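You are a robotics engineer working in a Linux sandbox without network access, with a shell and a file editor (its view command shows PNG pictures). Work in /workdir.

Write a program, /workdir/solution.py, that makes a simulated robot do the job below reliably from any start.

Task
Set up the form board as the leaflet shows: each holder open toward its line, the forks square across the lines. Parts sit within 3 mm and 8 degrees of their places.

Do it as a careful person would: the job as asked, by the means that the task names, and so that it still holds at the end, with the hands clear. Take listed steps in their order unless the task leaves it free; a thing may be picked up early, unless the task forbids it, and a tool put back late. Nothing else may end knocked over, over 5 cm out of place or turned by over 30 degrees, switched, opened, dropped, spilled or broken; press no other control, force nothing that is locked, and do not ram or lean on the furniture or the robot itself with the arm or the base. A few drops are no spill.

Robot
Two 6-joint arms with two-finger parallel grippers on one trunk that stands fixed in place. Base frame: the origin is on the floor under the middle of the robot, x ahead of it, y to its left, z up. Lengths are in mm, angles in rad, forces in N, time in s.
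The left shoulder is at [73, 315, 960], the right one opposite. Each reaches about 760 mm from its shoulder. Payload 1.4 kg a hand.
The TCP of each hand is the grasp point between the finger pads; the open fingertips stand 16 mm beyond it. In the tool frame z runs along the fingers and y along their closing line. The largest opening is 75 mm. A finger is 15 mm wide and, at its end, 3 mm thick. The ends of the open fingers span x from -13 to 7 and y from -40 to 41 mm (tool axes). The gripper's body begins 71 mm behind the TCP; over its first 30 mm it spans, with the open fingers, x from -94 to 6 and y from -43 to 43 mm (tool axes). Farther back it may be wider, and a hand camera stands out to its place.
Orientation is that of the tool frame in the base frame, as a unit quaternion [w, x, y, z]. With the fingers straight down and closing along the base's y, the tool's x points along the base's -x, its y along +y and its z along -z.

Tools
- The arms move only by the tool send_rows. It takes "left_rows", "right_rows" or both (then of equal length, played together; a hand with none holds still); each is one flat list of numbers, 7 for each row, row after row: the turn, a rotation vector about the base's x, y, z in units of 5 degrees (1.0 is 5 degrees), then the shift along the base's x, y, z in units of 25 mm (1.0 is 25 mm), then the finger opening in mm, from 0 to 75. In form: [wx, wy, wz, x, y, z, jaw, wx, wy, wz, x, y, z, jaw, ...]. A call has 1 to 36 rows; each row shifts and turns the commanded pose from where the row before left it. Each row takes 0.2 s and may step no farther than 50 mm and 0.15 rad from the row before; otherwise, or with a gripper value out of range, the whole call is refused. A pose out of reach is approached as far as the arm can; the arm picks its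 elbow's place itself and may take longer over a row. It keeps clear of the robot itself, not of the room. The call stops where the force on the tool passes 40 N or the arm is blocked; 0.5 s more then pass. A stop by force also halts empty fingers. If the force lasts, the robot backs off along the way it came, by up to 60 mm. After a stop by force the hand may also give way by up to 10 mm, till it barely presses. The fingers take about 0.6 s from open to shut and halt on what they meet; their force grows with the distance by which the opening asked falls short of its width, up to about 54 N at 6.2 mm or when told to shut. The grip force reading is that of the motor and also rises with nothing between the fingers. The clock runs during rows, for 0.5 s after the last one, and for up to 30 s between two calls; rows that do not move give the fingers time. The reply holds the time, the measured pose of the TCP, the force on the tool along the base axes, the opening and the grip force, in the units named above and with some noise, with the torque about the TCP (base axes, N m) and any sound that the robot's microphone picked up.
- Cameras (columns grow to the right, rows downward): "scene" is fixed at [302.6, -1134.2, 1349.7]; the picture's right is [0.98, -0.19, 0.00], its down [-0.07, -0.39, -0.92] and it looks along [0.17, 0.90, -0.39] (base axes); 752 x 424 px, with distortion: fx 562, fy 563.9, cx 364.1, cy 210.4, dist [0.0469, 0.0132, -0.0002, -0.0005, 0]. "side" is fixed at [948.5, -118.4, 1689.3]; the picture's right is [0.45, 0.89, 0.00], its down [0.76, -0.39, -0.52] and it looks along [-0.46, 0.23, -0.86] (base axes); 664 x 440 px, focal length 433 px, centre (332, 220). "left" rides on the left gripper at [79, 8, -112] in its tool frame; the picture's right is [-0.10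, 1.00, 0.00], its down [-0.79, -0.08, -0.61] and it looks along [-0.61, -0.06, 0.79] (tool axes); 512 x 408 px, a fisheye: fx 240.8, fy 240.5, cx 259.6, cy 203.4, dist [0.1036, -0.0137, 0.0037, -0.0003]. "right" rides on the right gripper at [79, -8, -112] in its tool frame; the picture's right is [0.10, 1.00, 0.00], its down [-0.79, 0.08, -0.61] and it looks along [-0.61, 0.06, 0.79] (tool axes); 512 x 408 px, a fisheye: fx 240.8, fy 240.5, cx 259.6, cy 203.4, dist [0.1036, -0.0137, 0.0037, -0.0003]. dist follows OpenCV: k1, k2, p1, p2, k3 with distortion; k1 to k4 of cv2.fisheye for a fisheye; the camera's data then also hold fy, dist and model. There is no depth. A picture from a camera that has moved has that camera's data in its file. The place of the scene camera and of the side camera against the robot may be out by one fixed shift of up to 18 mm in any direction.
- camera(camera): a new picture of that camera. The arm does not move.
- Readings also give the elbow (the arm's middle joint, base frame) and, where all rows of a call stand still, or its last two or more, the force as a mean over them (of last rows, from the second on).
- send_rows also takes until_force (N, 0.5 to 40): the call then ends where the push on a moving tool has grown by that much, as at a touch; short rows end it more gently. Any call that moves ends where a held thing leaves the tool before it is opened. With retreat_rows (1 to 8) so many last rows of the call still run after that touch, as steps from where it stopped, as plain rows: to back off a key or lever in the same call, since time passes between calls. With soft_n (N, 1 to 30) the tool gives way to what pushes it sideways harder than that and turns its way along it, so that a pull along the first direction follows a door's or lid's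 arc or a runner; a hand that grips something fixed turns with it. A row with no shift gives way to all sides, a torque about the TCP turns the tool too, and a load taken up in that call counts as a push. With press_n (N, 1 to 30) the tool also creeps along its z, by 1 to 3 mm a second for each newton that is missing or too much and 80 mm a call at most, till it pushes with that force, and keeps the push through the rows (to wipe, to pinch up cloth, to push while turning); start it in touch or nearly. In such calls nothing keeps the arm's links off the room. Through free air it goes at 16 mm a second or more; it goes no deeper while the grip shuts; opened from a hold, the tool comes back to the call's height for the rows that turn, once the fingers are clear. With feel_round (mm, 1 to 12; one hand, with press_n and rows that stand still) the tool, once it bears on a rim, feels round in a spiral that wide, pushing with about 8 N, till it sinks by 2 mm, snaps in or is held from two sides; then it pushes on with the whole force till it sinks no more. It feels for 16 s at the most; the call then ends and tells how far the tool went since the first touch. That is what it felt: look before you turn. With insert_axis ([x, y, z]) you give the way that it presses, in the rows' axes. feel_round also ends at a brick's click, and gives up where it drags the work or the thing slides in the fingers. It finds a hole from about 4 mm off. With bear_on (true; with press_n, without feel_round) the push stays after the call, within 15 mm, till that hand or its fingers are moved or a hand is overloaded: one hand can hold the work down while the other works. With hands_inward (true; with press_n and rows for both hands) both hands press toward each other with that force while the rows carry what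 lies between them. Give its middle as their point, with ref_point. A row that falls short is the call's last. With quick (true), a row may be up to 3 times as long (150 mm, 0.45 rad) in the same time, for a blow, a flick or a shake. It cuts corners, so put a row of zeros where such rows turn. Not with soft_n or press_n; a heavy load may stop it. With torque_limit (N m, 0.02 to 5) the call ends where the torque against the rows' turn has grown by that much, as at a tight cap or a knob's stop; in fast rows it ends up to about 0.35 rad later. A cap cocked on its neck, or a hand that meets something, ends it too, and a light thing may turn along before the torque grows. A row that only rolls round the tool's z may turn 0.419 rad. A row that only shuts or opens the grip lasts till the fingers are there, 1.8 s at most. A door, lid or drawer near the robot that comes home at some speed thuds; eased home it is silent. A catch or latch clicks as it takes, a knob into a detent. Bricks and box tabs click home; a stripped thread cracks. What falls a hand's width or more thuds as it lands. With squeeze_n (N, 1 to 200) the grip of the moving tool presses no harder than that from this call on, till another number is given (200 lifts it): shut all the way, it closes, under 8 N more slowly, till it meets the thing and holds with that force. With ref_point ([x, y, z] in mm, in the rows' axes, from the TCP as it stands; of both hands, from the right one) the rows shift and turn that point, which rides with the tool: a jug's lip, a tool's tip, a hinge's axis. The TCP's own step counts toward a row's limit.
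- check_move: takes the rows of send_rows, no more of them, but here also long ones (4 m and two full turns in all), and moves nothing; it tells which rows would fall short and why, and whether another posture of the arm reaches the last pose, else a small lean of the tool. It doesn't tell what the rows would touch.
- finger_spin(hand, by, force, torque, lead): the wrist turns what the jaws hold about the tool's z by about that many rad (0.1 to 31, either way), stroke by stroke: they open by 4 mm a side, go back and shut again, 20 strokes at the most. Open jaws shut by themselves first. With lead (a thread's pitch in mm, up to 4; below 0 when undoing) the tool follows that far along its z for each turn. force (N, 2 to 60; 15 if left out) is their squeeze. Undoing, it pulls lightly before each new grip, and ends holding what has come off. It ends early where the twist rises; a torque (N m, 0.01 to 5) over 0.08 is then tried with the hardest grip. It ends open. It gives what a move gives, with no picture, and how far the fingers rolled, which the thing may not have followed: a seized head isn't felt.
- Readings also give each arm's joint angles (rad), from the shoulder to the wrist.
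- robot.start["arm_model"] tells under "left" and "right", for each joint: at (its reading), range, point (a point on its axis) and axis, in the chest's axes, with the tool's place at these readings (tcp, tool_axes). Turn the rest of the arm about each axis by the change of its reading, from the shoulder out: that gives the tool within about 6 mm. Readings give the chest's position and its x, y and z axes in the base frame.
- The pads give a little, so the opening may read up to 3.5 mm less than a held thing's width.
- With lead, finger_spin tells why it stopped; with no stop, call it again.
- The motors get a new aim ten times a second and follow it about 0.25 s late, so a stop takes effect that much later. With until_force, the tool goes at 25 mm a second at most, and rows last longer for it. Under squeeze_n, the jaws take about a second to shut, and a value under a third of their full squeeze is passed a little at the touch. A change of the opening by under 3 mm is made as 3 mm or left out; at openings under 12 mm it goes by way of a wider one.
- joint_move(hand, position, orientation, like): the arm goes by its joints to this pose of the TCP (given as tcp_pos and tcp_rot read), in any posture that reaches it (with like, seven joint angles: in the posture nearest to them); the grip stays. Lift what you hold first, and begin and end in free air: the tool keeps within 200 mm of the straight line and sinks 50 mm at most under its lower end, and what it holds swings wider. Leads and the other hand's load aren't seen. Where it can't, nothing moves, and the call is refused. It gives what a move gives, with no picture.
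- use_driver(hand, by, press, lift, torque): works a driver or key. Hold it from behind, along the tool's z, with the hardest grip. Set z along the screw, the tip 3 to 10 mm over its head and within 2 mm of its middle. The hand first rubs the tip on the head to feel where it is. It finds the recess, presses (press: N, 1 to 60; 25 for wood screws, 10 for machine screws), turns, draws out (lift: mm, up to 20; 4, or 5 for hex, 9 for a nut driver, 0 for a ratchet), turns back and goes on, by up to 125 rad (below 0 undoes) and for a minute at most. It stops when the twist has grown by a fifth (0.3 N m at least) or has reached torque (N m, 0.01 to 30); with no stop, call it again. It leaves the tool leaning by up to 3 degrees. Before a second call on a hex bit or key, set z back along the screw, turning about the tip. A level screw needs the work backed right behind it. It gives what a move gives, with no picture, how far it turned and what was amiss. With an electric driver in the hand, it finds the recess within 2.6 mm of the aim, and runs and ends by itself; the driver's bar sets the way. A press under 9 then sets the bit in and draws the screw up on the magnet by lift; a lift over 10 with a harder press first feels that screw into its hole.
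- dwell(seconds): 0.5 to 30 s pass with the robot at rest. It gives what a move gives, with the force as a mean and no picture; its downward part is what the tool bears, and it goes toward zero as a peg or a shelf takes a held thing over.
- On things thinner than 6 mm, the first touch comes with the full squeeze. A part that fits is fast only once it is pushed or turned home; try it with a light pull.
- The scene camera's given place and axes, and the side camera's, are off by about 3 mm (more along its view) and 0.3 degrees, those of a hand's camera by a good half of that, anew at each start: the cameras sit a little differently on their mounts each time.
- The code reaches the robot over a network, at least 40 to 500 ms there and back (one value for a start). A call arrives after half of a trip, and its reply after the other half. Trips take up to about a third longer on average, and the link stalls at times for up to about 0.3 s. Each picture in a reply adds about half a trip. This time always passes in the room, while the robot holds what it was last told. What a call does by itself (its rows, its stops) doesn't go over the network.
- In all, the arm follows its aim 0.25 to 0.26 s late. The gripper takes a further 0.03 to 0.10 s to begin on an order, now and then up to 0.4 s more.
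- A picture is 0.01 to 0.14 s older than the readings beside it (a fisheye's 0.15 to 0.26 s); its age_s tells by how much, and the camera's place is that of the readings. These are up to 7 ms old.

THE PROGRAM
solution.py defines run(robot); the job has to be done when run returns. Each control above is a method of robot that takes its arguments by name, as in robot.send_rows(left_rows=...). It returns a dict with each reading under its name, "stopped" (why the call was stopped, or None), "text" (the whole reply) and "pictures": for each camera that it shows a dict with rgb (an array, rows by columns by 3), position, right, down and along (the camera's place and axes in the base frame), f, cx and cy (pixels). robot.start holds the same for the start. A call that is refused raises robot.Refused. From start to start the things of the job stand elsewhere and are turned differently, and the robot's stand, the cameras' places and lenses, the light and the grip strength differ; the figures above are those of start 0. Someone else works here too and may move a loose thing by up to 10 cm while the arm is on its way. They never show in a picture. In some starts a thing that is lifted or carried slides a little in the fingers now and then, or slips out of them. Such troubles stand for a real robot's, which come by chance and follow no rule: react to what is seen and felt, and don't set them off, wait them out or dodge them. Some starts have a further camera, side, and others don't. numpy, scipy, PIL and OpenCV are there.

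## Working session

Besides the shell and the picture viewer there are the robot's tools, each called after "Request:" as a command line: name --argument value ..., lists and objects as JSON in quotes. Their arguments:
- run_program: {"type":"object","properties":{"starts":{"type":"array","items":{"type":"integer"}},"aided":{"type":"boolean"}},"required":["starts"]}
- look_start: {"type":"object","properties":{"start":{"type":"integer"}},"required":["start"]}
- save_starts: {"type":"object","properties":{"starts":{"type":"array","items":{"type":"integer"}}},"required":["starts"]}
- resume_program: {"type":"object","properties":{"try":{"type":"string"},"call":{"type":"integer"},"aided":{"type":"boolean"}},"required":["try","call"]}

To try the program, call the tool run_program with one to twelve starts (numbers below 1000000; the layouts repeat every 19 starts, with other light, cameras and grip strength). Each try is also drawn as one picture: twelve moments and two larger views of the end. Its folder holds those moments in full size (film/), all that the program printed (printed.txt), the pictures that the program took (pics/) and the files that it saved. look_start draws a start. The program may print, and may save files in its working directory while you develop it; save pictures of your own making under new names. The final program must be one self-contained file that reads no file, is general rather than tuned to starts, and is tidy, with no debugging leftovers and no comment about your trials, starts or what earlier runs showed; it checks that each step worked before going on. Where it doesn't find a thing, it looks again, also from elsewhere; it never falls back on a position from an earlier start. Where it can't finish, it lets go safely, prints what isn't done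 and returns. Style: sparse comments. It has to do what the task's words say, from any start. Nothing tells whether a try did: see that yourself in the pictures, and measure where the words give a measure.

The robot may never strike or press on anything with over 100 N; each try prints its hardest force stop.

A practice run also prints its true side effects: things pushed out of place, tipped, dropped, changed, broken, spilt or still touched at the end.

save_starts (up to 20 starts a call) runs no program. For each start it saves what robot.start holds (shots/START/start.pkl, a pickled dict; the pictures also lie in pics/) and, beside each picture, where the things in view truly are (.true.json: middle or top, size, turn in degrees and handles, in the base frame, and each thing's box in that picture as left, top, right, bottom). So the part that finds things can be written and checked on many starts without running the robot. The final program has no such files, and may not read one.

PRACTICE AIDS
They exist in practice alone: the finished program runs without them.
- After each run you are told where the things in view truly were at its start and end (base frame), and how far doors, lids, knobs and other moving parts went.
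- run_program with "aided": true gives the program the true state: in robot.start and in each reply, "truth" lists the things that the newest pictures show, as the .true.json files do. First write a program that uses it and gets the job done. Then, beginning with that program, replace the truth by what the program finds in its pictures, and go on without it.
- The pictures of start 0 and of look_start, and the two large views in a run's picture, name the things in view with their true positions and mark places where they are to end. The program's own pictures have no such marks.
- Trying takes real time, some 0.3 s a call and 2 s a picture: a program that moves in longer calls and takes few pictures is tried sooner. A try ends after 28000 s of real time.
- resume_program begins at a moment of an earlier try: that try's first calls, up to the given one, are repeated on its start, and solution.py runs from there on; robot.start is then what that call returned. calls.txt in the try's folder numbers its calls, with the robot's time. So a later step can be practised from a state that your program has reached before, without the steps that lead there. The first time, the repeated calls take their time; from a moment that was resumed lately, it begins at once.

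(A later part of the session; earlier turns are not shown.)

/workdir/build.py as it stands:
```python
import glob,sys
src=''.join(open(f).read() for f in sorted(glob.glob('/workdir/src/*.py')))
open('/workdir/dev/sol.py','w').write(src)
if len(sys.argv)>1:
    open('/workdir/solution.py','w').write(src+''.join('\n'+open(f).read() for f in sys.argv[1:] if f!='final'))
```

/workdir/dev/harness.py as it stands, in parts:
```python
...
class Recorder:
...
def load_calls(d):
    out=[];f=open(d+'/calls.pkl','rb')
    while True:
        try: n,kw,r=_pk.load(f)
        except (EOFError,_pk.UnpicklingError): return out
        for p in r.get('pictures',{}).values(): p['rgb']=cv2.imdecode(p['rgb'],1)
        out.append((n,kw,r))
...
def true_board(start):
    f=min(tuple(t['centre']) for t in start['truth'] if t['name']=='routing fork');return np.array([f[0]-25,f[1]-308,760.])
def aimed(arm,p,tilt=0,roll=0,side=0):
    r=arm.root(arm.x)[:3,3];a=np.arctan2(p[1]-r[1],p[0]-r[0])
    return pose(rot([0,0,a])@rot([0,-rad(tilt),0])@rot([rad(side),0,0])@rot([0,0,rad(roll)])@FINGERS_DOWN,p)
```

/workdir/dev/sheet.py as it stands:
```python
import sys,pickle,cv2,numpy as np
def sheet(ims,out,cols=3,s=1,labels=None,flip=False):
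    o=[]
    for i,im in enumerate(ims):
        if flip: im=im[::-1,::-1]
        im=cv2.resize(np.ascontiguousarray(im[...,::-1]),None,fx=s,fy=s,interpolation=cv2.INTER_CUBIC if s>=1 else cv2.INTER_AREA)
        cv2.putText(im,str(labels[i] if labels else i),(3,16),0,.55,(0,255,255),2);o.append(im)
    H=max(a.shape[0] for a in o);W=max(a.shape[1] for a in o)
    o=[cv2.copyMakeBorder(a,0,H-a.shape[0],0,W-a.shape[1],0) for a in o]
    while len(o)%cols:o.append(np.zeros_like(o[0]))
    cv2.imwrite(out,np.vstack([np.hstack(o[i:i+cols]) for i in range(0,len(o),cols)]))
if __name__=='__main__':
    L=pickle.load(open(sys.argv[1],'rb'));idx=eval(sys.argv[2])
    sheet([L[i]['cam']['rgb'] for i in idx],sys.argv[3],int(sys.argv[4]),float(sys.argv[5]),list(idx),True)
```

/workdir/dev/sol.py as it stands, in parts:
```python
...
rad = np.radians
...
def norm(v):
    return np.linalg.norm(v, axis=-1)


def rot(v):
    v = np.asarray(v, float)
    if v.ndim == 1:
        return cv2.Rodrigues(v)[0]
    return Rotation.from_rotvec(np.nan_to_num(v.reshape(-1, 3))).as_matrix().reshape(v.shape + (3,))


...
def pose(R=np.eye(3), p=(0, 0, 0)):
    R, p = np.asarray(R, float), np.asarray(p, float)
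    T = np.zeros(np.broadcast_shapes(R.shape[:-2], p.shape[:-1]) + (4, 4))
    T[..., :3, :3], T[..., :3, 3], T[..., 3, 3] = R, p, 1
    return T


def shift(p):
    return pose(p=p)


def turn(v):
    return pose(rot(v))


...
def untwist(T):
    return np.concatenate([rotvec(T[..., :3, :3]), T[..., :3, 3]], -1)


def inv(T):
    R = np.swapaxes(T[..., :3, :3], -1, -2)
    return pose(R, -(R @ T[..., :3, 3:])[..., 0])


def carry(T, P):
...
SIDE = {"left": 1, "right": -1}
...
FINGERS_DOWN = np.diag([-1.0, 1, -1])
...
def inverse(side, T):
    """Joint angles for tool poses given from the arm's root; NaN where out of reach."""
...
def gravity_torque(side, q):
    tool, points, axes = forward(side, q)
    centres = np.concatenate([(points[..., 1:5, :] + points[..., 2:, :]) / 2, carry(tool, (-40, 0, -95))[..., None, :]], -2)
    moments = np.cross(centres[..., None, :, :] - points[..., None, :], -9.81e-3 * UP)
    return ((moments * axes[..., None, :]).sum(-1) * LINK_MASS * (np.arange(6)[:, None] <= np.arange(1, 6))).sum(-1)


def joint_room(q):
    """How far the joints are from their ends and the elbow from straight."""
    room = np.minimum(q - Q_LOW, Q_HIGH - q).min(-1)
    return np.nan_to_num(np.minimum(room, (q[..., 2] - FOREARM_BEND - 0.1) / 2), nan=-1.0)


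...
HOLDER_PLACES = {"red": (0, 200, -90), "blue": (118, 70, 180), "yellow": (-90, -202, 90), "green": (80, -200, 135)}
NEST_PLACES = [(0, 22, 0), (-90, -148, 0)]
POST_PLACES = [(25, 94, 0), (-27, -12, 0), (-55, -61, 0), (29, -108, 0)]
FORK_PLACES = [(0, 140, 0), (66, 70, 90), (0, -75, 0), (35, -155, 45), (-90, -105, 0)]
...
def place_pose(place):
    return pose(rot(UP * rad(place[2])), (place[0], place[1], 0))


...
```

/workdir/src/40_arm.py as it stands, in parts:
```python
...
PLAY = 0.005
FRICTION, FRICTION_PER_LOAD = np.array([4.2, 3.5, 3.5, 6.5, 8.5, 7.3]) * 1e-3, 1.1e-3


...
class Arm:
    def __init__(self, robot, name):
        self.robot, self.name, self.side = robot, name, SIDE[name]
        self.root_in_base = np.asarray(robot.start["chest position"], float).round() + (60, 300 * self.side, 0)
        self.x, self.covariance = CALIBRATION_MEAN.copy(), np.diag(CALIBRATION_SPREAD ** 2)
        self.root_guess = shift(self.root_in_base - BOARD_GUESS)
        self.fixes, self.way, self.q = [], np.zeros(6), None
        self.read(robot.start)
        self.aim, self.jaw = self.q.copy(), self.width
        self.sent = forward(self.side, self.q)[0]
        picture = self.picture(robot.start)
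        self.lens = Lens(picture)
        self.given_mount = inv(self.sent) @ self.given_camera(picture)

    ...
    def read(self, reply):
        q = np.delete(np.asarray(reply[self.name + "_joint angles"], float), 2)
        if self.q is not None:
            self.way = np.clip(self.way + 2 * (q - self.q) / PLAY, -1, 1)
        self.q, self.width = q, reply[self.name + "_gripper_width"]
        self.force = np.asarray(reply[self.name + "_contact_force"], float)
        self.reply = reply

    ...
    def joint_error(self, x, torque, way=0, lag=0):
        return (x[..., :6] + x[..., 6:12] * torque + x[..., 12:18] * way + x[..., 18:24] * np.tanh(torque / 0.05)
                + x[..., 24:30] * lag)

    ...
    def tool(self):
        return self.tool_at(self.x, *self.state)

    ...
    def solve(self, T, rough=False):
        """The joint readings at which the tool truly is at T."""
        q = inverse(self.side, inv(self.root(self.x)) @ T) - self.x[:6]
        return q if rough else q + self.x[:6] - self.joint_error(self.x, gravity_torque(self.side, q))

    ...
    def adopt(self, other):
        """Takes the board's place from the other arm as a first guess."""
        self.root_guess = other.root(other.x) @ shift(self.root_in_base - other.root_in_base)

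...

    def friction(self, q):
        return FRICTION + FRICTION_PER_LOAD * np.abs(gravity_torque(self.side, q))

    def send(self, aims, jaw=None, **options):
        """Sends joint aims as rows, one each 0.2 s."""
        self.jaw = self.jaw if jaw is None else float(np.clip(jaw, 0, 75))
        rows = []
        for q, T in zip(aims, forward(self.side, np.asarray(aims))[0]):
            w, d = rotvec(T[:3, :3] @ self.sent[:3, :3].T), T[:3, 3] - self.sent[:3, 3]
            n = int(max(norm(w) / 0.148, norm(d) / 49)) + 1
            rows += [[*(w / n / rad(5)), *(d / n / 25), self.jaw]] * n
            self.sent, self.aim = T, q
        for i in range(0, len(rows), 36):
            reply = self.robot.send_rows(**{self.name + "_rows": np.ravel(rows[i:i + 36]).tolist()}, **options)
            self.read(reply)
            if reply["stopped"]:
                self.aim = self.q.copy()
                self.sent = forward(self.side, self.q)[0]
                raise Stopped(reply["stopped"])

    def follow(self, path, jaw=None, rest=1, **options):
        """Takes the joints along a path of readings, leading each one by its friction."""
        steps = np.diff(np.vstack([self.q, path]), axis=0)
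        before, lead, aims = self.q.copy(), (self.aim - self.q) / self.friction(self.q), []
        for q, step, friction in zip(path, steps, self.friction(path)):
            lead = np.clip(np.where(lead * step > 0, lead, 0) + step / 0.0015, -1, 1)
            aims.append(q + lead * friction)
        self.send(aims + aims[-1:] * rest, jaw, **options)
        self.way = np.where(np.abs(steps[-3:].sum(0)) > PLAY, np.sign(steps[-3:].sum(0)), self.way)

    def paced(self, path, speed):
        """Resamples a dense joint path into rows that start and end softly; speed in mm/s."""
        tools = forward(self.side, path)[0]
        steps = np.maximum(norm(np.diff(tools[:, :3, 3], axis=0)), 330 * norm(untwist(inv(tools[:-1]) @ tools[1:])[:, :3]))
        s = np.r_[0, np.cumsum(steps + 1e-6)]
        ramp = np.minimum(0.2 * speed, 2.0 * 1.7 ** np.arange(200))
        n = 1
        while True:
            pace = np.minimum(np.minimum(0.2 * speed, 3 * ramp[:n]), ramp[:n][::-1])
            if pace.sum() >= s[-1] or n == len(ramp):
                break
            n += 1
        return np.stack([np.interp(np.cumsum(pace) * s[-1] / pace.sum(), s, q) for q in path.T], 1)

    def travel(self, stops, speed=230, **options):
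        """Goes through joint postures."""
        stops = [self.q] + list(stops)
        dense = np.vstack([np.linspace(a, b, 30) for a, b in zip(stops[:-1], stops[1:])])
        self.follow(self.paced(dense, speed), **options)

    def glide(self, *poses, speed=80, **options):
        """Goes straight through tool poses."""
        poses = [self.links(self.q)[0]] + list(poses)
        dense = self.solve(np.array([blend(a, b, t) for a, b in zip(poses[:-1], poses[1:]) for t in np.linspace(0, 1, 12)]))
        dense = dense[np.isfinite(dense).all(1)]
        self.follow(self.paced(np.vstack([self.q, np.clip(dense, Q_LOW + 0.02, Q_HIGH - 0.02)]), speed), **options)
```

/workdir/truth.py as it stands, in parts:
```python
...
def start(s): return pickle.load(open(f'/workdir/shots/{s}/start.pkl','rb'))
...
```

```bash
cd /workdir && python3 - <<'E'
s=open('src/40_arm.py').read()
s=s.replace('''FRICTION, FRICTION_PER_LOAD = np.array([4.2, 3.5, 3.5, 6.5, 8.5, 7.3]) * 1e-3, 1.1e-3
''','''# per joint: how far the aim leads the joint by friction, by friction per N m, per N m of load and always
LEAD_MEAN = np.array([[4.2, 3.5, 3.5, 6.0, 8.5, 7.3], [0, 1.05, 0.9, 1, 1, 0], [0, -0.3, 0, 0, 0, 0], [0] * 6]).T * 1e-3
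LEAD_SPREAD = np.array([1.5, 0.25, 0.4, 2]) * 1e-3
''')
a=s.index('    def friction(self');b=s.index('    def send(self')
s=s[:a]+'''    def lead_terms(self, q, way):
        torque = gravity_torque(self.side, q)
        return np.stack(np.broadcast_arrays(way, way * np.abs(torque), torque, 1.0), -1)

    def lead(self, q, way):
        return (self.lead_terms(q, way) * self.leads).sum(-1)

    def learn_lead(self, way):
        terms = self.lead_terms(self.q, way)
        for j in np.flatnonzero(way):
            gain = self.lead_covariance[j] @ terms[j] / (terms[j] @ self.lead_covariance[j] @ terms[j] + 0.003 ** 2)
            self.leads[j] += gain * np.clip(self.aim[j] - self.q[j] - terms[j] @ self.leads[j], -0.01, 0.01)
            self.lead_covariance[j] -= np.outer(gain, terms[j] @ self.lead_covariance[j])

'''+s[b:]
a=s.index('    def follow(self');b=s.index('    def paced(self')
s=s[:a]+'''    def follow(self, path, jaw=None, rest=1, free=True, **options):
        """Takes the joints along a path of readings, leading each one by its friction."""
        steps = np.diff(np.vstack([self.q, path]), axis=0)
        middle = self.lead(self.q, 0.0)
        ways = [np.clip((self.aim - self.q - middle) / (self.lead(self.q, 1.0) - middle), -1, 1)]
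        for step in steps:
            ways.append(np.clip(np.where(ways[-1] * step > 0, ways[-1], 0) + step / 0.0015, -1, 1))
        aims = list(path + self.lead(path, np.array(ways[1:])))
        self.send(aims + aims[-1:] * rest, jaw, **options)
        last = steps[-4:].sum(0)
        self.way = np.where(np.abs(last) > PLAY, np.sign(last), self.way)
        if free:
            self.learn_lead(np.where((np.abs(last) > 0.012) & (ways[-1] == np.sign(last)), ways[-1], 0))

    def settle(self, T, point=(0, 0, 0), within=0.8, tries=3):
        """Nudges the joints till a point of the tool is where it would be at pose T."""
        for _ in range(tries):
            miss = carry(self.tool, point) - carry(T, point)
            if norm(miss * (1, 1, 0.6)) < within:
                break
            goal = self.solve(T) - self.joint_error(self.x, 0, self.way) + self.x[:6]
            way = np.sign(goal - self.q) * (np.abs(goal - self.q) > np.array([1.2, 1.2, 1.5, 2.5, 2.5, 6]) * 1e-3)
            still = (self.aim + self.q + self.lead(self.q, 0.0)) / 2
            self.send([np.where(way, goal + self.lead(goal, 0.9 * way), still)] * 2)
        return norm(carry(self.tool, point) - carry(T, point))

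    def grip(self, jaw, rows=4, **options):
        """Moves the fingers alone, with the joints' aims eased so that the hand stays."""
        self.send([(self.aim + self.q + self.lead(self.q, 0.0)) / 2] * rows, jaw, **options)

'''+s[b:]
s=s.replace("        self.read(robot.start)\n","        self.leads, self.lead_covariance = LEAD_MEAN.copy(), np.tile(np.diag(LEAD_SPREAD ** 2), (6, 1, 1))\n        self.read(robot.start)\n")
open('src/40_arm.py','w').write(s)
E
cat > dev/e2.py <<'E'
def run(robot):
    if not isinstance(robot,Replay): robot=Recorder(robot)
    B=true_board(robot.start);tr=robot.start['truth']
    A={h:Arm(robot,h) for h in SIDE}
    def look(a,**k):
        T=a.tool;v=a.look(**k)
        print(robot.n,a.name,'look',v.placed,'%.0f %.2f'%(v.fix.marks,v.fix.share),untwist(inv(T)@a.tool)*[1e3,1e3,1e3,1,1,1])
    look(A['right'],reply=robot.start);A['left'].adopt(A['right'])
    for a in A.values(): a.travel([inverse(a.side,pose(rot([0,0,a.side*.9])@rot([0,-.25,0])@FINGERS_DOWN,[200,260*a.side,40]))])
    def find(name,xy): return min((t for t in tr if name in t['name']),key=lambda t:norm(np.array(t['centre'][:2])-xy))
    def at(t): return pose(rot([0,0,rad(t['yaw'])]),[*(np.array(t['centre'])-B)[:2],t['foot_top_z'][0]+14-760])
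    def up(T,d): return shift([0,0,d])@T
    def job(a,P,Q,z,tilts,yaws,jaw,offs):
        best=None
        for t in tilts:
          for y in yaws:
            for y2 in (np.arange(0,360,10) if len(yaws)>8 else [0]):
              G=shift([0,0,z])@turn([0,0,rad(y)])@turn([0,-rad(t),0])@pose(FINGERS_DOWN);Q2=Q@turn([0,0,rad(y2)])
              q=a.solve(np.array([P@G,Q2@G,up(P@G,70),up(Q2@G,70)]));sc=min(joint_room(q).min(),.15)-.01*abs(q[:,5]).max()
              if best is None or sc>best[0]: best=(sc,G,Q2,t)
        sc,G,Q,t=best;print('job',sc,t)
        if sc<0: return
        a.travel([a.solve(up(P@G,70))],jaw=jaw);look(a)
        a.glide(P@G,speed=60);print(' at grasp',a.tool[:3,3]-(P@G)[:3,3],a.settle(P@G));look(a)
        T=a.tool;a.grip(0,7,squeeze_n=30);print(' width',a.width,a.reply[a.name+'_grip_force'],a.force,a.tool[:3,3]-T[:3,3]);H=inv(a.tool)@P;H[1,3]=0
        a.glide(up(P@G,70),speed=60,free=False);print(' width',a.width,a.force);look(a)
        a.travel([a.solve(up(Q@inv(H),70))]);look(a)
        for o in offs:
            T=shift([*o,0])@Q@inv(H);tip=carry(H,[0,0,-14])
            a.glide(up(T,19),speed=60);e=a.settle(up(T,19),tip);f=a.force
            if o==offs[0]: look(a)
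            o0=(a.tool@H)[:3,3]-Q[:3,3]
            try:
                a.glide(up(T,-2),speed=30,free=False);o1=(a.tool@H)[:3,3]-Q[:3,3];f1=a.force
                a.glide(up(T,-10),speed=30,free=False)
            except Stopped as x: print(x)
            print(' off',o,'from',o0,'f',f,'->',o1,f1,'->',(a.tool@H)[:3,3]-Q[:3,3],a.force,a.width)
            if o!=offs[-1]: a.glide(up(T,25),speed=40,free=False);print('    out',a.tool[:3,3]-up(T,25)[:3,3],a.force,a.width)
        look(a);a.glide(a.tool,free=False);a.grip(jaw,5);a.glide(up(T,85),speed=60,free=False);look(a)
    offs=[(0,0),(2,0),(0,2),(-3,0),(0,-3),(0.1,0)]
    for a in A.values():
        park=a.q.copy()
        for p,t,r,s in [((-60,120,170),20,0,0),((-60,30,150),25,70,0),((-60,200,150),15,-70,15),((-100,100,130),5,0,0)]:
            a.travel([a.solve(aimed(a,np.array(p)*(1,a.side,1),t,r*a.side,s))]);look(a)
        if a.side>0:
            job(a,at(find('nest',[353,472])),place_pose(NEST_PLACES[0]),22,[20],range(0,360,10),45,offs)
            job(a,at(find('post',[280,149])),place_pose(POST_PLACES[0]),42,[10],range(0,360,10),40,offs)
            job(a,pose(p=[25,308,0]),place_pose(FORK_PLACES[0]),17.5,[0,10],[0,180],36,offs)
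        else:
            job(a,at(find('holder',[446,-455])),place_pose(HOLDER_PLACES['yellow']),20,[0],[0,180],60,offs)
        a.travel([park])
    a=A['right'];a.travel([a.solve(aimed(a,[-50,-150,120],0))],jaw=0)
    for k in range(2):
        a.glide(aimed(a,[-50,-130,30],0))
        try: a.glide(aimed(a,[-50,-130,-45],0),speed=30,free=False,**([{'until_force':10},{}][k]))
        except Stopped as x: print(x)
        print(a.reply['text']);print('stop',a.tool[:3,3],a.force)
        for i in range(2): a.send([a.aim]*3);print('still',a.tool[:3,3],a.force)
        for z in (40,80,40): a.glide(aimed(a,[-50,-130,z],0));print(z,a.tool[:3,3],a.force,(a.aim-a.q)*1e3)
    a.glide(aimed(a,[-50,-130,150],0))
E
python3 build.py dev/harness.py dev/e2.py
```

```text
(no output)
```

Request:
run_program --starts '[2]' --aided true

```text
start 2: the program ran to its end; ended at 394 s after 251 calls; force stops 0; side effects: none; picture: runs/009_start2/film.png
truly, at the start (base frame, mm): clip nest middle [353.0, 472.0, 762.0], turned 175.0 degrees; clip nest middle [556.0, 443.0, 762.0], turned 14.0 degrees; guide post middle [506.0, 273.0, 760.0], turned -172.0 degrees; guide post middle [476.0, 443.0, 777.0], turned -26.0 degrees; guide post middle [600.0, 273.0, 760.0], turned -90.0 degrees; guide post middle [280.0, 149.0, 776.0], turned 86.0 degrees; routing fork middle [485.0, 362.0, 783.0], turned -90.0 degrees; routing fork middle [485.0, 308.0, 783.0], turned -90.0 degrees; routing fork middle [535.0, 362.0, 783.0], turned -90.0 degrees; routing fork middle [535.0, 308.0, 783.0], turned -96.0 degrees; routing fork middle [585.0, 362.0, 783.0], turned -90.0 degrees; connector holder middle [446.0, -455.0, 762.0], turned 104.0 degrees; connector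 holder middle [279.0, -246.0, 758.0], turned 58.0 degrees; connector holder middle [630.0, -314.0, 758.0], turned -96.0 degrees; connector holder middle [287.0, -360.0, 762.0], turned 123.0 degrees
truly, at the end (base frame, mm): clip nest middle [460.0, 22.0, 768.0], turned 102.0 degrees; clip nest middle [556.0, 443.0, 762.0], turned 14.0 degrees; guide post middle [506.0, 273.0, 760.0], turned -174.0 degrees; guide post middle [476.0, 443.0, 777.0], turned -26.0 degrees; guide post middle [600.0, 273.0, 760.0], turned -90.0 degrees; guide post middle [459.0, 107.0, 769.0], turned 62.0 degrees; routing fork middle [485.0, 362.0, 783.0], turned -90.0 degrees; routing fork middle [460.0, 140.0, 783.0], turned -90.0 degrees; routing fork middle [535.0, 362.0, 783.0], turned -90.0 degrees; routing fork middle [536.0, 308.0, 783.0], turned -95.0 degrees; routing fork middle [585.0, 362.0, 783.0], turned -90.0 degrees; connector holder middle [370.0, -202.0, 768.0], turned 90.0 degrees; connector holder middle [279.0, -246.0, 758.0], turned 58.0 degrees; connector holder middle [630.0, -314.0, 758.0], turned -96.0 degrees; connector holder middle [287.0, -360.0, 762.0], turned 123.0 degrees; form board leaflet middle [798.0, 92.0, 873.0], turned -86.0 degrees
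: [0.116, -0.433, 0.892, 0.052]
left_contact_force: [-0.7, -0.8, -0.2]
left_moment: [0.01, -0.02, 0.0]
left_gripper_width: 36.2
left_grip_force: 0.1
left_joint angles: [-0.922, 0.148, 0.0, 1.567, 1.171, 1.559, -0.017]
left_elbow: [96.0, 346.9, 1221.1]
right_tcp_pos: [405.7, -127.5, 776.3]
right_tcp_rot: [0.0, -0.222, 0.975, 0.009]
right_contact_force: [0.9, 0.0, 1.3]
right_moment: [0.0, 0.08, 0.0]
right_gripper_width: 0.0
right_grip_force: 46.2
right_joint angles: [0.456, 0.808, 0.0, 1.525, 0.805, 1.553, 0.009]
right_elbow: [249.1, -207.0, 1143.0]
right joints allow a turn about the tool's z of: [2.094, -2.094]
chest position: [-0.1, 0.0, 959.8]
chest axes: [[1.0, 0.0, 0.0], [0.0, 1.0, 0.0], [0.0, 0.0, 1.0]]
stopped in row 7 (right hand): the force on the tool changed by as much as was asked; the commanded pose now lies on the row's line, as far along as the tool got
stop [ -52.87 -131.02   16.43] [0.9 0.  1.3]
still [ -51.98 -130.59   16.23] [ 0.7 -0.4  1. ]
still [ -51.98 -130.59   16.23] [ 0.3 -0.5  0.5]
40 [ -48.29 -129.32   35.67] [-0.3 -0.1 -2.1] [ -3.24 -21.54 -16.06  23.82 -10.22  -2.65]
80 [ -48.   -127.93   78.14] [-0.9 -0.1 -1.8] [ -0.38 -16.99 -17.17  25.05  -6.2    3.57]
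40 [ -47.92 -128.84   39.03] [ 0.2 -0.8  2. ] [-3.24 11.59  3.26  9.86  6.2   6.98]
clock: 381.8
left_tcp_pos: [259.2, 560.7, 1001.6]
left_tcp_rot: [0.116, -0.433, 0.892, 0.052]
left_contact_force: [-1.0, 0.2, -0.5]
left_moment: [-0.03, -0.02, 0.02]
left_gripper_width: 36.2
left_grip_force: 0.0
left_joint angles: [-0.922, 0.148, 0.0, 1.567, 1.171, 1.559, -0.017]
left_elbow: [96.0, 346.9, 1221.1]
right_tcp_pos: [412.3, -125.1, 771.9]
right_tcp_rot: [0.007, -0.218, 0.976, 0.011]
right_contact_force: [-5.2, -2.1, 28.7]
right_moment: [-0.09, 0.09, 0.06]
right_gripper_width: 0.0
right_grip_force: 45.6
right_joint angles: [0.452, 0.826, 0.0, 1.508, 0.787, 1.552, 0.012]
right_elbow: [252.9, -206.8, 1138.9]
right joints allow a turn about the tool's z of: [2.094, -2.094]
chest position: [-0.5, 0.1, 959.8]
chest axes: [[1.0, 0.0, 0.0004], [0.0, 1.0, -0.0001], [-0.0004, 0.0001, 1.0]]
stop [ -46.88 -127.78   16.66] [-5.2 -2.1 28.7]
still [ -46.88 -127.78   16.66] [-4.2 -2.3 27.6]
still [ -46.88 -127.78   16.66] [-4.5 -1.9 28.1]
40 [ -47.71 -127.81   37.98] [-0.4  1.1 -1.7] [ -3.24 -23.01  -7.88  18.99  -4.22  -8.64]
80 [ -48.95 -128.29   77.99] [-0.2  0.8 -1.3] [  1.62 -19.51 -16.03  23.01  11.22  -5.44]
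40 [ -47.78 -128.33   39.73] [ 0.1 -0.8  1.2] [-0.13 11.55  5.58  8.5   9.2   6.98]
```

```bash
cd /workdir; cat runs/009_start2/printed.txt | grep -v "^left_\|^chest"
```

```text
0 right look True 66 0.93 [ 24.56 -11.13  -9.41  -3.25 -31.48  -1.68]
4 left look True 75 0.81 [18.2  -7.17  3.96 -0.73 -4.32  0.96]
6 left look True 82 0.88 [ 0.58 -0.9   0.91 -0.7   1.41 -0.13]
8 left look True 43 0.81 [-1.91  0.59 -0.91  0.23  0.67 -0.28]
10 left look True 58 0.75 [ 0.17 -0.39 -2.54 -0.36 -0.02 -0.04]
job 0.1491618303478713 20
12 left look False 10 0.45 [0. 0. 0. 0. 0. 0.]
 at grasp [-0.82 -0.34  0.61] 1.6045437777006795
17 left look True 8 0.66 [ 7.43  2.91 -2.41  1.12 -2.81  0.15]
 width 22.8 29.4 [-1.5 -0.8 -0.1] [-0.22 -0.15 -0.05]
 width 22.8 [ 0.8 -0.2 -2.7]
20 left look True 12 0.54 [ 1.49 -0.23 -0.96 -0.48  0.3   0.02]
22 left look True 75 0.83 [0.48 1.1  1.5  0.08 0.08 0.29]
27 left look True 67 0.80 [ 1.41  0.05 -0.61 -0.12 -0.18  0.21]
 off (0, 0) from [-0.36 -0.67 17.43] f [ 1.2 -0.3 -1.8] -> [-0.29  0.02 -0.87] [ 0.9 -0.4  1.8] -> [ 0.74 -0.67 -0.97] [-0.8  0.3  5.3] 22.8
    out [-1.71  0.72 -2.86] [-0.4 -0.4 -2.6] 22.8
 off (2, 0) from [ 1.26 -0.17 18.96] f [-2.   0.5 -0.2] -> [ 1.36  0.27 -0.47] [1.  0.6 1.2] -> [ 1.25  0.03 -0.8 ] [-1.9  0.2  4.9] 22.8
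    out [-1.37  1.16 -3.31] [-0.6  0.5 -2.4] 22.8
 off (0, 2) from [ 0.04  2.87 19.47] f [-1.9  1.3  0.4] -> [1.08 0.13 0.97] [ 2.5 -1.   2.1] -> [ 1.21  0.18 -1.17] [-1.1 -1.   6. ] 22.8
    out [-1.8   0.5  -3.51] [-0.3  0.7 -2.8] 22.8
 off (-3, 0) from [-4.29  1.54 18.16] f [-0.7  2.2 -0.4] -> [-2.35 -0.55 12.3 ] [-1.1  0.1  6.8] -> [ 0.28 -0.46 -1.59] [-0.3  1.2  5. ] 22.8
    out [-1.48  1.67 -3.54] [-0.1 -1.  -2.5] 22.8
 off (0, -3) from [-0.19 -2.3  18.98] f [-0.2  1.1  0. ] -> [ 3.11 -4.74 11.98] [-0.2  0.   7. ] -> [ 9.03 -9.08 13.09] [-0.9  1.8  7.9] 22.8
    out [-0.3   0.54  0.37] [ 0.8 -0.7 -2.4] 22.8
 off (0.1, 0) from [-1.35  0.39 19.69] f [-2.   1.3  1. ] -> [ 0.44 -0.31  1.07] [0.7 0.2 2.2] -> [ 0.93 -0.61 -1.67] [-0.6  0.3  5.3] 22.8
62 left look True 58 0.77 [ 0.7   0.77 -0.23  0.44  0.07  0.7 ]
66 left look True 71 0.84 [-0.33 -0.05  0.49  0.04  0.07 -0.06]
job 0.14935488525300433 10
68 left look True 25 0.67 [-0.1   0.14 -0.16  0.13  0.01 -0.24]
 at grasp [0.95 0.37 1.49] 1.6090566941288291
73 left look True 12 0.73 [-0.1  -1.09  0.63 -0.66 -0.07  0.2 ]
 width 15.9 28.1 [ 1.3 -0.8  0. ] [ 0.23 -0.26  0.03]
 width 15.9 [-0.3 -0.2 -2.2]
76 left look True 26 0.67 [-0.39 -0.26 -0.61 -0.07  0.11 -0.26]
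78 left look True 74 0.75 [ 0.25  0.66  0.79  0.16 -0.15 -0.01]
83 left look True 62 0.75 [ 0.   -0.76  0.66 -0.23 -0.13 -0.08]
 off (0, 0) from [-2.06  1.17 16.5 ] f [ 4.9 -2.7 -0.4] -> [-0.23  0.04  0.2 ] [-0.3  0.2  2.6] -> [-0.47 -0.49  0.33] [-0.4 -0.7  5.1] 15.9
    out [-2.21  0.44 -3.03] [ 0.2  0.5 -3.9] 15.9
 off (2, 0) from [ 2.06 -0.39 18.6 ] f [ 4.2 -2.7 -0.5] -> [ 2.82 -1.   14.23] [ 1.9 -0.6  8.2] -> [10.4  -4.74 13.12] [ 4.6 -3.  10.6] 15.9
    out [-2.19  0.47 -1.8 ] [-5.3  2.1 -2.1] 15.9
 off (0, 2) from [ 0.04  1.81 18.07] f [ 2.5 -2.1  0.2] -> [ 4.86 -1.13 12.69] [ 3.1 -1.   7.1] -> [18.29 -7.14  9.99] [ 2.2 -1.9  7. ] 15.9
    out [-1.09 -0.5   0.34] [-0.9 -0.1 -1.2] 15.9
 off (-3, 0) from [-3.12 -0.3  19.49] f [-0.9  0.1  0.4] -> [-0.38 -2.31  6.96] [ 1.3 -0.4  4.6] -> [ 6.28 -5.21  3.81] [ 1.3 -0.6  4.6] 15.9
    out [-1.65 -0.15 -1.2 ] [-1.1 -0.4 -2.1] 15.9
 off (0, -3) from [ 0.14 -3.1  19.16] f [ 1.8 -0.1 -0.1] -> [ 4.1  -5.23  1.02] [ 4.1 -1.9  4.1] -> [ 8.47 -6.86 -2.7 ] [0.8 0.4 3.9] 15.9
    out [-0.68  0.74 -2.2 ] [ 1.8 -2.2 -2. ] 15.9
 off (0.1, 0) from [ 0.4  -0.62 19.42] f [ 9.9 -5.8 -0.7] -> [0.77 0.13 0.35] [0.8 0.1 1. ] -> [ 0.17 -0.34 -3.42] [-1.1  0.1  3.2] 15.9
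113 left look True 53 0.69 [ 0.58  0.   -0.07  0.3   0.04  0.24]
117 left look True 71 0.75 [-0.13  0.88 -0.22  0.23  0.05  0.1 ]
job 0.14649017215053273 0
119 left look True 34 0.61 [ 0.01  0.32 -0.19  0.39  0.06 -0.53]
 at grasp [-2.56 -0.09 -0.33] 0.6835960233125492
123 left look True 24 0.54 [-0.41  0.99  0.14  0.16 -0.1  -0.15]
 width 13.2 27.2 [-0.8  0.5 -0.1] [0.18 0.06 0.97]
 width 13.2 [ 0.2  0.9 -2.5]
126 left look True 39 0.66 [-0.82 -0.09  0.   -0.06  0.03  0.08]
128 left look True 68 0.69 [-0.32  0.48  0.44  0.16 -0.04 -0.32]
132 left look True 55 0.64 [-0.38 -0.69 -0.18 -0.01  0.06  0.1 ]
 off (0, 0) from [ 0.17  0.3  19.47] f [ 1.8 -0.8 -0.5] -> [ 0.    0.54 -0.92] [-0.3 -0.4  2. ] -> [0.53 0.03 0.02] [-1.2  0.9  4.9] 13.2
    out [-1.32  1.24 -1.13] [-0.8 -0.9 -2.6] 13.2
 off (2, 0) from [ 1.34 -0.09 19.61] f [ 0.4 -0.4 -0.4] -> [ 0.51  0.15 -0.19] [0.7 0.4 3. ] -> [ 0.65  0.26 -0.73] [2.  0.4 6. ] 13.2
    out [-1.45 -0.15 -1.05] [ 3.8 -1.9 -2.3] 13.2
 off (0, 2) from [-0.4   2.18 18.91] f [1.2 0.  0.8] -> [ 0.32  0.77 -0.33] [ 3.9 -0.5  3.5] -> [ 0.11  1.01 -0.4 ] [ 3.7 -2.4  6.2] 13.2
    out [-1.65 -0.35 -1.35] [ 0.  -0.6 -3. ] 13.2
 off (-3, 0) from [-3.95  0.71 18.21] f [-3.7  1.  -0.8] -> [-2.58  0.29 13.98] [-1.2  0.9  7.2] -> [ 0.13 -0.22  0.51] [2.2 0.1 5.9] 13.2
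    out [-1.45  0.46 -0.96] [-0.7 -0.6 -2.1] 13.2
 off (0, -3) from [-0.47 -2.43 18.65] f [-4.8  2.4 -0.5] -> [ 0.11 -1.24 -0.18] [-1.5 -0.1  2.7] -> [ 0.1  -1.42 -0.67] [-1.   0.8  5.9] 13.2
    out [-0.88  1.59 -0.43] [ 0.3  0.5 -2.1] 13.2
 off (0.1, 0) from [-0.29 -0.38 20.  ] f [-4.6  0.8 -0.9] -> [-0.64 -0.1   0.01] [-0.1  0.6  1.7] -> [ 0.12 -0.23 -0.59] [ 2.7 -1.4  5.9] 13.2
167 left look True 44 0.63 [-0.01  0.12 -0.18  0.11  0.02 -0.36]
171 left look True 68 0.70 [-0.53 -0.25  0.28 -0.09  0.13  0.1 ]
174 right look True 65 0.80 [-3.4  -3.79 -5.43  1.39 -0.1  -0.59]
176 right look True 83 0.84 [-0.22 -2.99  1.73  0.24  0.43  0.07]
178 right look True 56 0.82 [-3.26  1.67  0.59  1.38 -0.94  0.31]
180 right look True 70 0.86 [ 1.59 -2.23  0.36 -0.48 -0.06  0.71]
job 0.13252978038107 0
182 right look True 6 0.99 [ 1.22  0.2  -0.19 -0.13 -0.61  0.23]
 at grasp [-0.95 -1.35  0.55] 1.774167042832796
187 right look True 4 1.00 [ 0.05  0.26 -0.02  0.07 -0.12  0.01]
 width 35.6 29.2 [ 0.4 -0.4 -0.6] [ 0.65 -0.32  0.5 ]
 width 35.6 [-0.3  0.3 -2.5]
190 right look True 6 1.00 [-0.21 -1.8   0.21 -0.42  0.29 -0.58]
192 right look True 44 0.82 [ 0.74 -0.53  0.19 -0.08 -0.47 -0.09]
197 right look True 43 0.79 [-1.11  0.01  0.57 -0.17  0.42 -0.33]
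 off (0, 0) from [-0.85 -0.71 17.4 ] f [ 1.4  0.5 -2. ] -> [-0.37  0.65  0.03] [-0.5  0.2  4.5] -> [-0.16 -0.21 -0.05] [-2.6  0.1  9.2] 35.6
    out [-0.9  -0.51 -1.68] [-0.4  0.1 -3.2] 35.6
 off (2, 0) from [ 1.41 -0.63 18.24] f [ 2.   0.8 -2. ] -> [ 0.05  0.75 -0.22] [-0.8 -1.6  3.5] -> [-0.36 -0.33 -0.8 ] [-4.9  0.  10.5] 35.6
    out [-2.04 -0.2  -2.68] [-0.5 -0.6 -3.2] 35.6
 off (0, 2) from [ 0.25  1.53 18.4 ] f [ 4.7 -0.6 -0.9] -> [-0.52  0.93 -0.33] [1.6 0.9 3.5] -> [-0.08  1.   -0.09] [ 0.4 -0.7 10.5] 35.6
    out [-2.17 -0.71 -2.53] [-0.6 -1.1 -2.9] 35.6
 off (-3, 0) from [-2.65  0.14 19.09] f [-0.1  0.1  0.7] -> [-3.46 -0.11 13.65] [-0.6 -2.2 13.7] -> [ 1.18  0.76 -1.13] [-0.9  0.4  9.2] 35.6
    out [-1.92 -1.35 -3.57] [-0.4 -1.  -3.1] 35.6
 off (0, -3) from [-1.53 -3.57 18.1 ] f [-2.3 -0.5 -0.5] -> [ 0.59 -3.15 13.16] [-2.7 -3.1 11.7] -> [ 0.12 -2.71 12.42] [-4.9 -1.6 18.6] 35.6
    out [-1.12 -0.32 -1.52] [-0.1 -0.8 -2.3] 35.6
 off (0.1, 0) from [-0.58 -0.56 17.65] f [ 3.7 -0.4 -1.4] -> [ 0.48 -0.04 -1.2 ] [-0.4  0.   2.6] -> [-0.09  0.62 -1.61] [-2.6 -1.8  8.1] 35.6
230 right look True 37 0.74 [-0.15  0.78  0.7  -0.   -0.03  0.01]
234 right look True 43 0.76 [-0.06  0.35 -0.33  0.23  0.03 -0.16]
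stopped in row 7 (right hand): the force on the tool changed by as much as was asked; the commanded pose now lies on the row's line, as far along as the tool got
clock: 368.4
right_tcp_pos: [405.7, -127.5, 776.3]
right_tcp_rot: [0.0, -0.222, 0.975, 0.009]
right_contact_force: [0.9, 0.0, 1.3]
right_moment: [0.0, 0.08, 0.0]
right_gripper_width: 0.0
right_grip_force: 46.2
right_joint angles: [0.456, 0.808, 0.0, 1.525, 0.805, 1.553, 0.009]
right_elbow: [249.1, -207.0, 1143.0]
right joints allow a turn about the tool's z of: [2.094, -2.094]
stopped in row 7 (right hand): the force on the tool changed by as much as was asked; the commanded pose now lies on the row's line, as far along as the tool got
stop [ -52.87 -131.02   16.43] [0.9 0.  1.3]
still [ -51.98 -130.59   16.23] [ 0.7 -0.4  1. ]
still [ -51.98 -130.59   16.23] [ 0.3 -0.5  0.5]
40 [ -48.29 -129.32   35.67] [-0.3 -0.1 -2.1] [ -3.24 -21.54 -16.06  23.82 -10.22  -2.65]
80 [ -48.   -127.93   78.14] [-0.9 -0.1 -1.8] [ -0.38 -16.99 -17.17  25.05  -6.2    3.57]
40 [ -47.92 -128.84   39.03] [ 0.2 -0.8  2. ] [-3.24 11.59  3.26  9.86  6.2   6.98]
clock: 381.8
right_tcp_pos: [412.3, -125.1, 771.9]
right_tcp_rot: [0.007, -0.218, 0.976, 0.011]
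right_contact_force: [-5.2, -2.1, 28.7]
right_moment: [-0.09, 0.09, 0.06]
right_gripper_width: 0.0
right_grip_force: 45.6
right_joint angles: [0.452, 0.826, 0.0, 1.508, 0.787, 1.552, 0.012]
right_elbow: [252.9, -206.8, 1138.9]
right joints allow a turn about the tool's z of: [2.094, -2.094]
stop [ -46.88 -127.78   16.66] [-5.2 -2.1 28.7]
still [ -46.88 -127.78   16.66] [-4.2 -2.3 27.6]
still [ -46.88 -127.78   16.66] [-4.5 -1.9 28.1]
40 [ -47.71 -127.81   37.98] [-0.4  1.1 -1.7] [ -3.24 -23.01  -7.88  18.99  -4.22  -8.64]
80 [ -48.95 -128.29   77.99] [-0.2  0.8 -1.3] [  1.62 -19.51 -16.03  23.01  11.22  -5.44]
40 [ -47.78 -128.33   39.73] [ 0.1 -0.8  1.2] [-0.13 11.55  5.58  8.5   9.2   6.98]
```

```bash
cd /workdir
python3 build.py dev/harness.py >/dev/null; cat > build.py <<'E'
import glob,sys
src=''.join(open(f).read() for f in sorted(glob.glob('/workdir/src/*.py')))
open('/workdir/dev/sol.py','w').write(src+open('/workdir/dev/harness.py').read())
if len(sys.argv)>1:
    open('/workdir/solution.py','w').write(src+''.join('\n'+open(f).read() for f in sys.argv[1:] if f!='final'))
E
python3 build.py; cd dev; cat > z1.py <<'E'
from sol import *
from sheet import sheet
C=load_calls('../runs/009_start2')
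idx=[17,20,27,62,73,76,83,113,117,119,123,126,132,167,171,187,190,197,230,234]
ims=[list(C[i][2]['pictures'].values())[0]['rgb'][::-1,::-1][110:330,140:360] for i in idx]
sheet(ims,'../v/s.png',5,1.5,idx)
E
python3 z1.py
```

```text
(no output)
```

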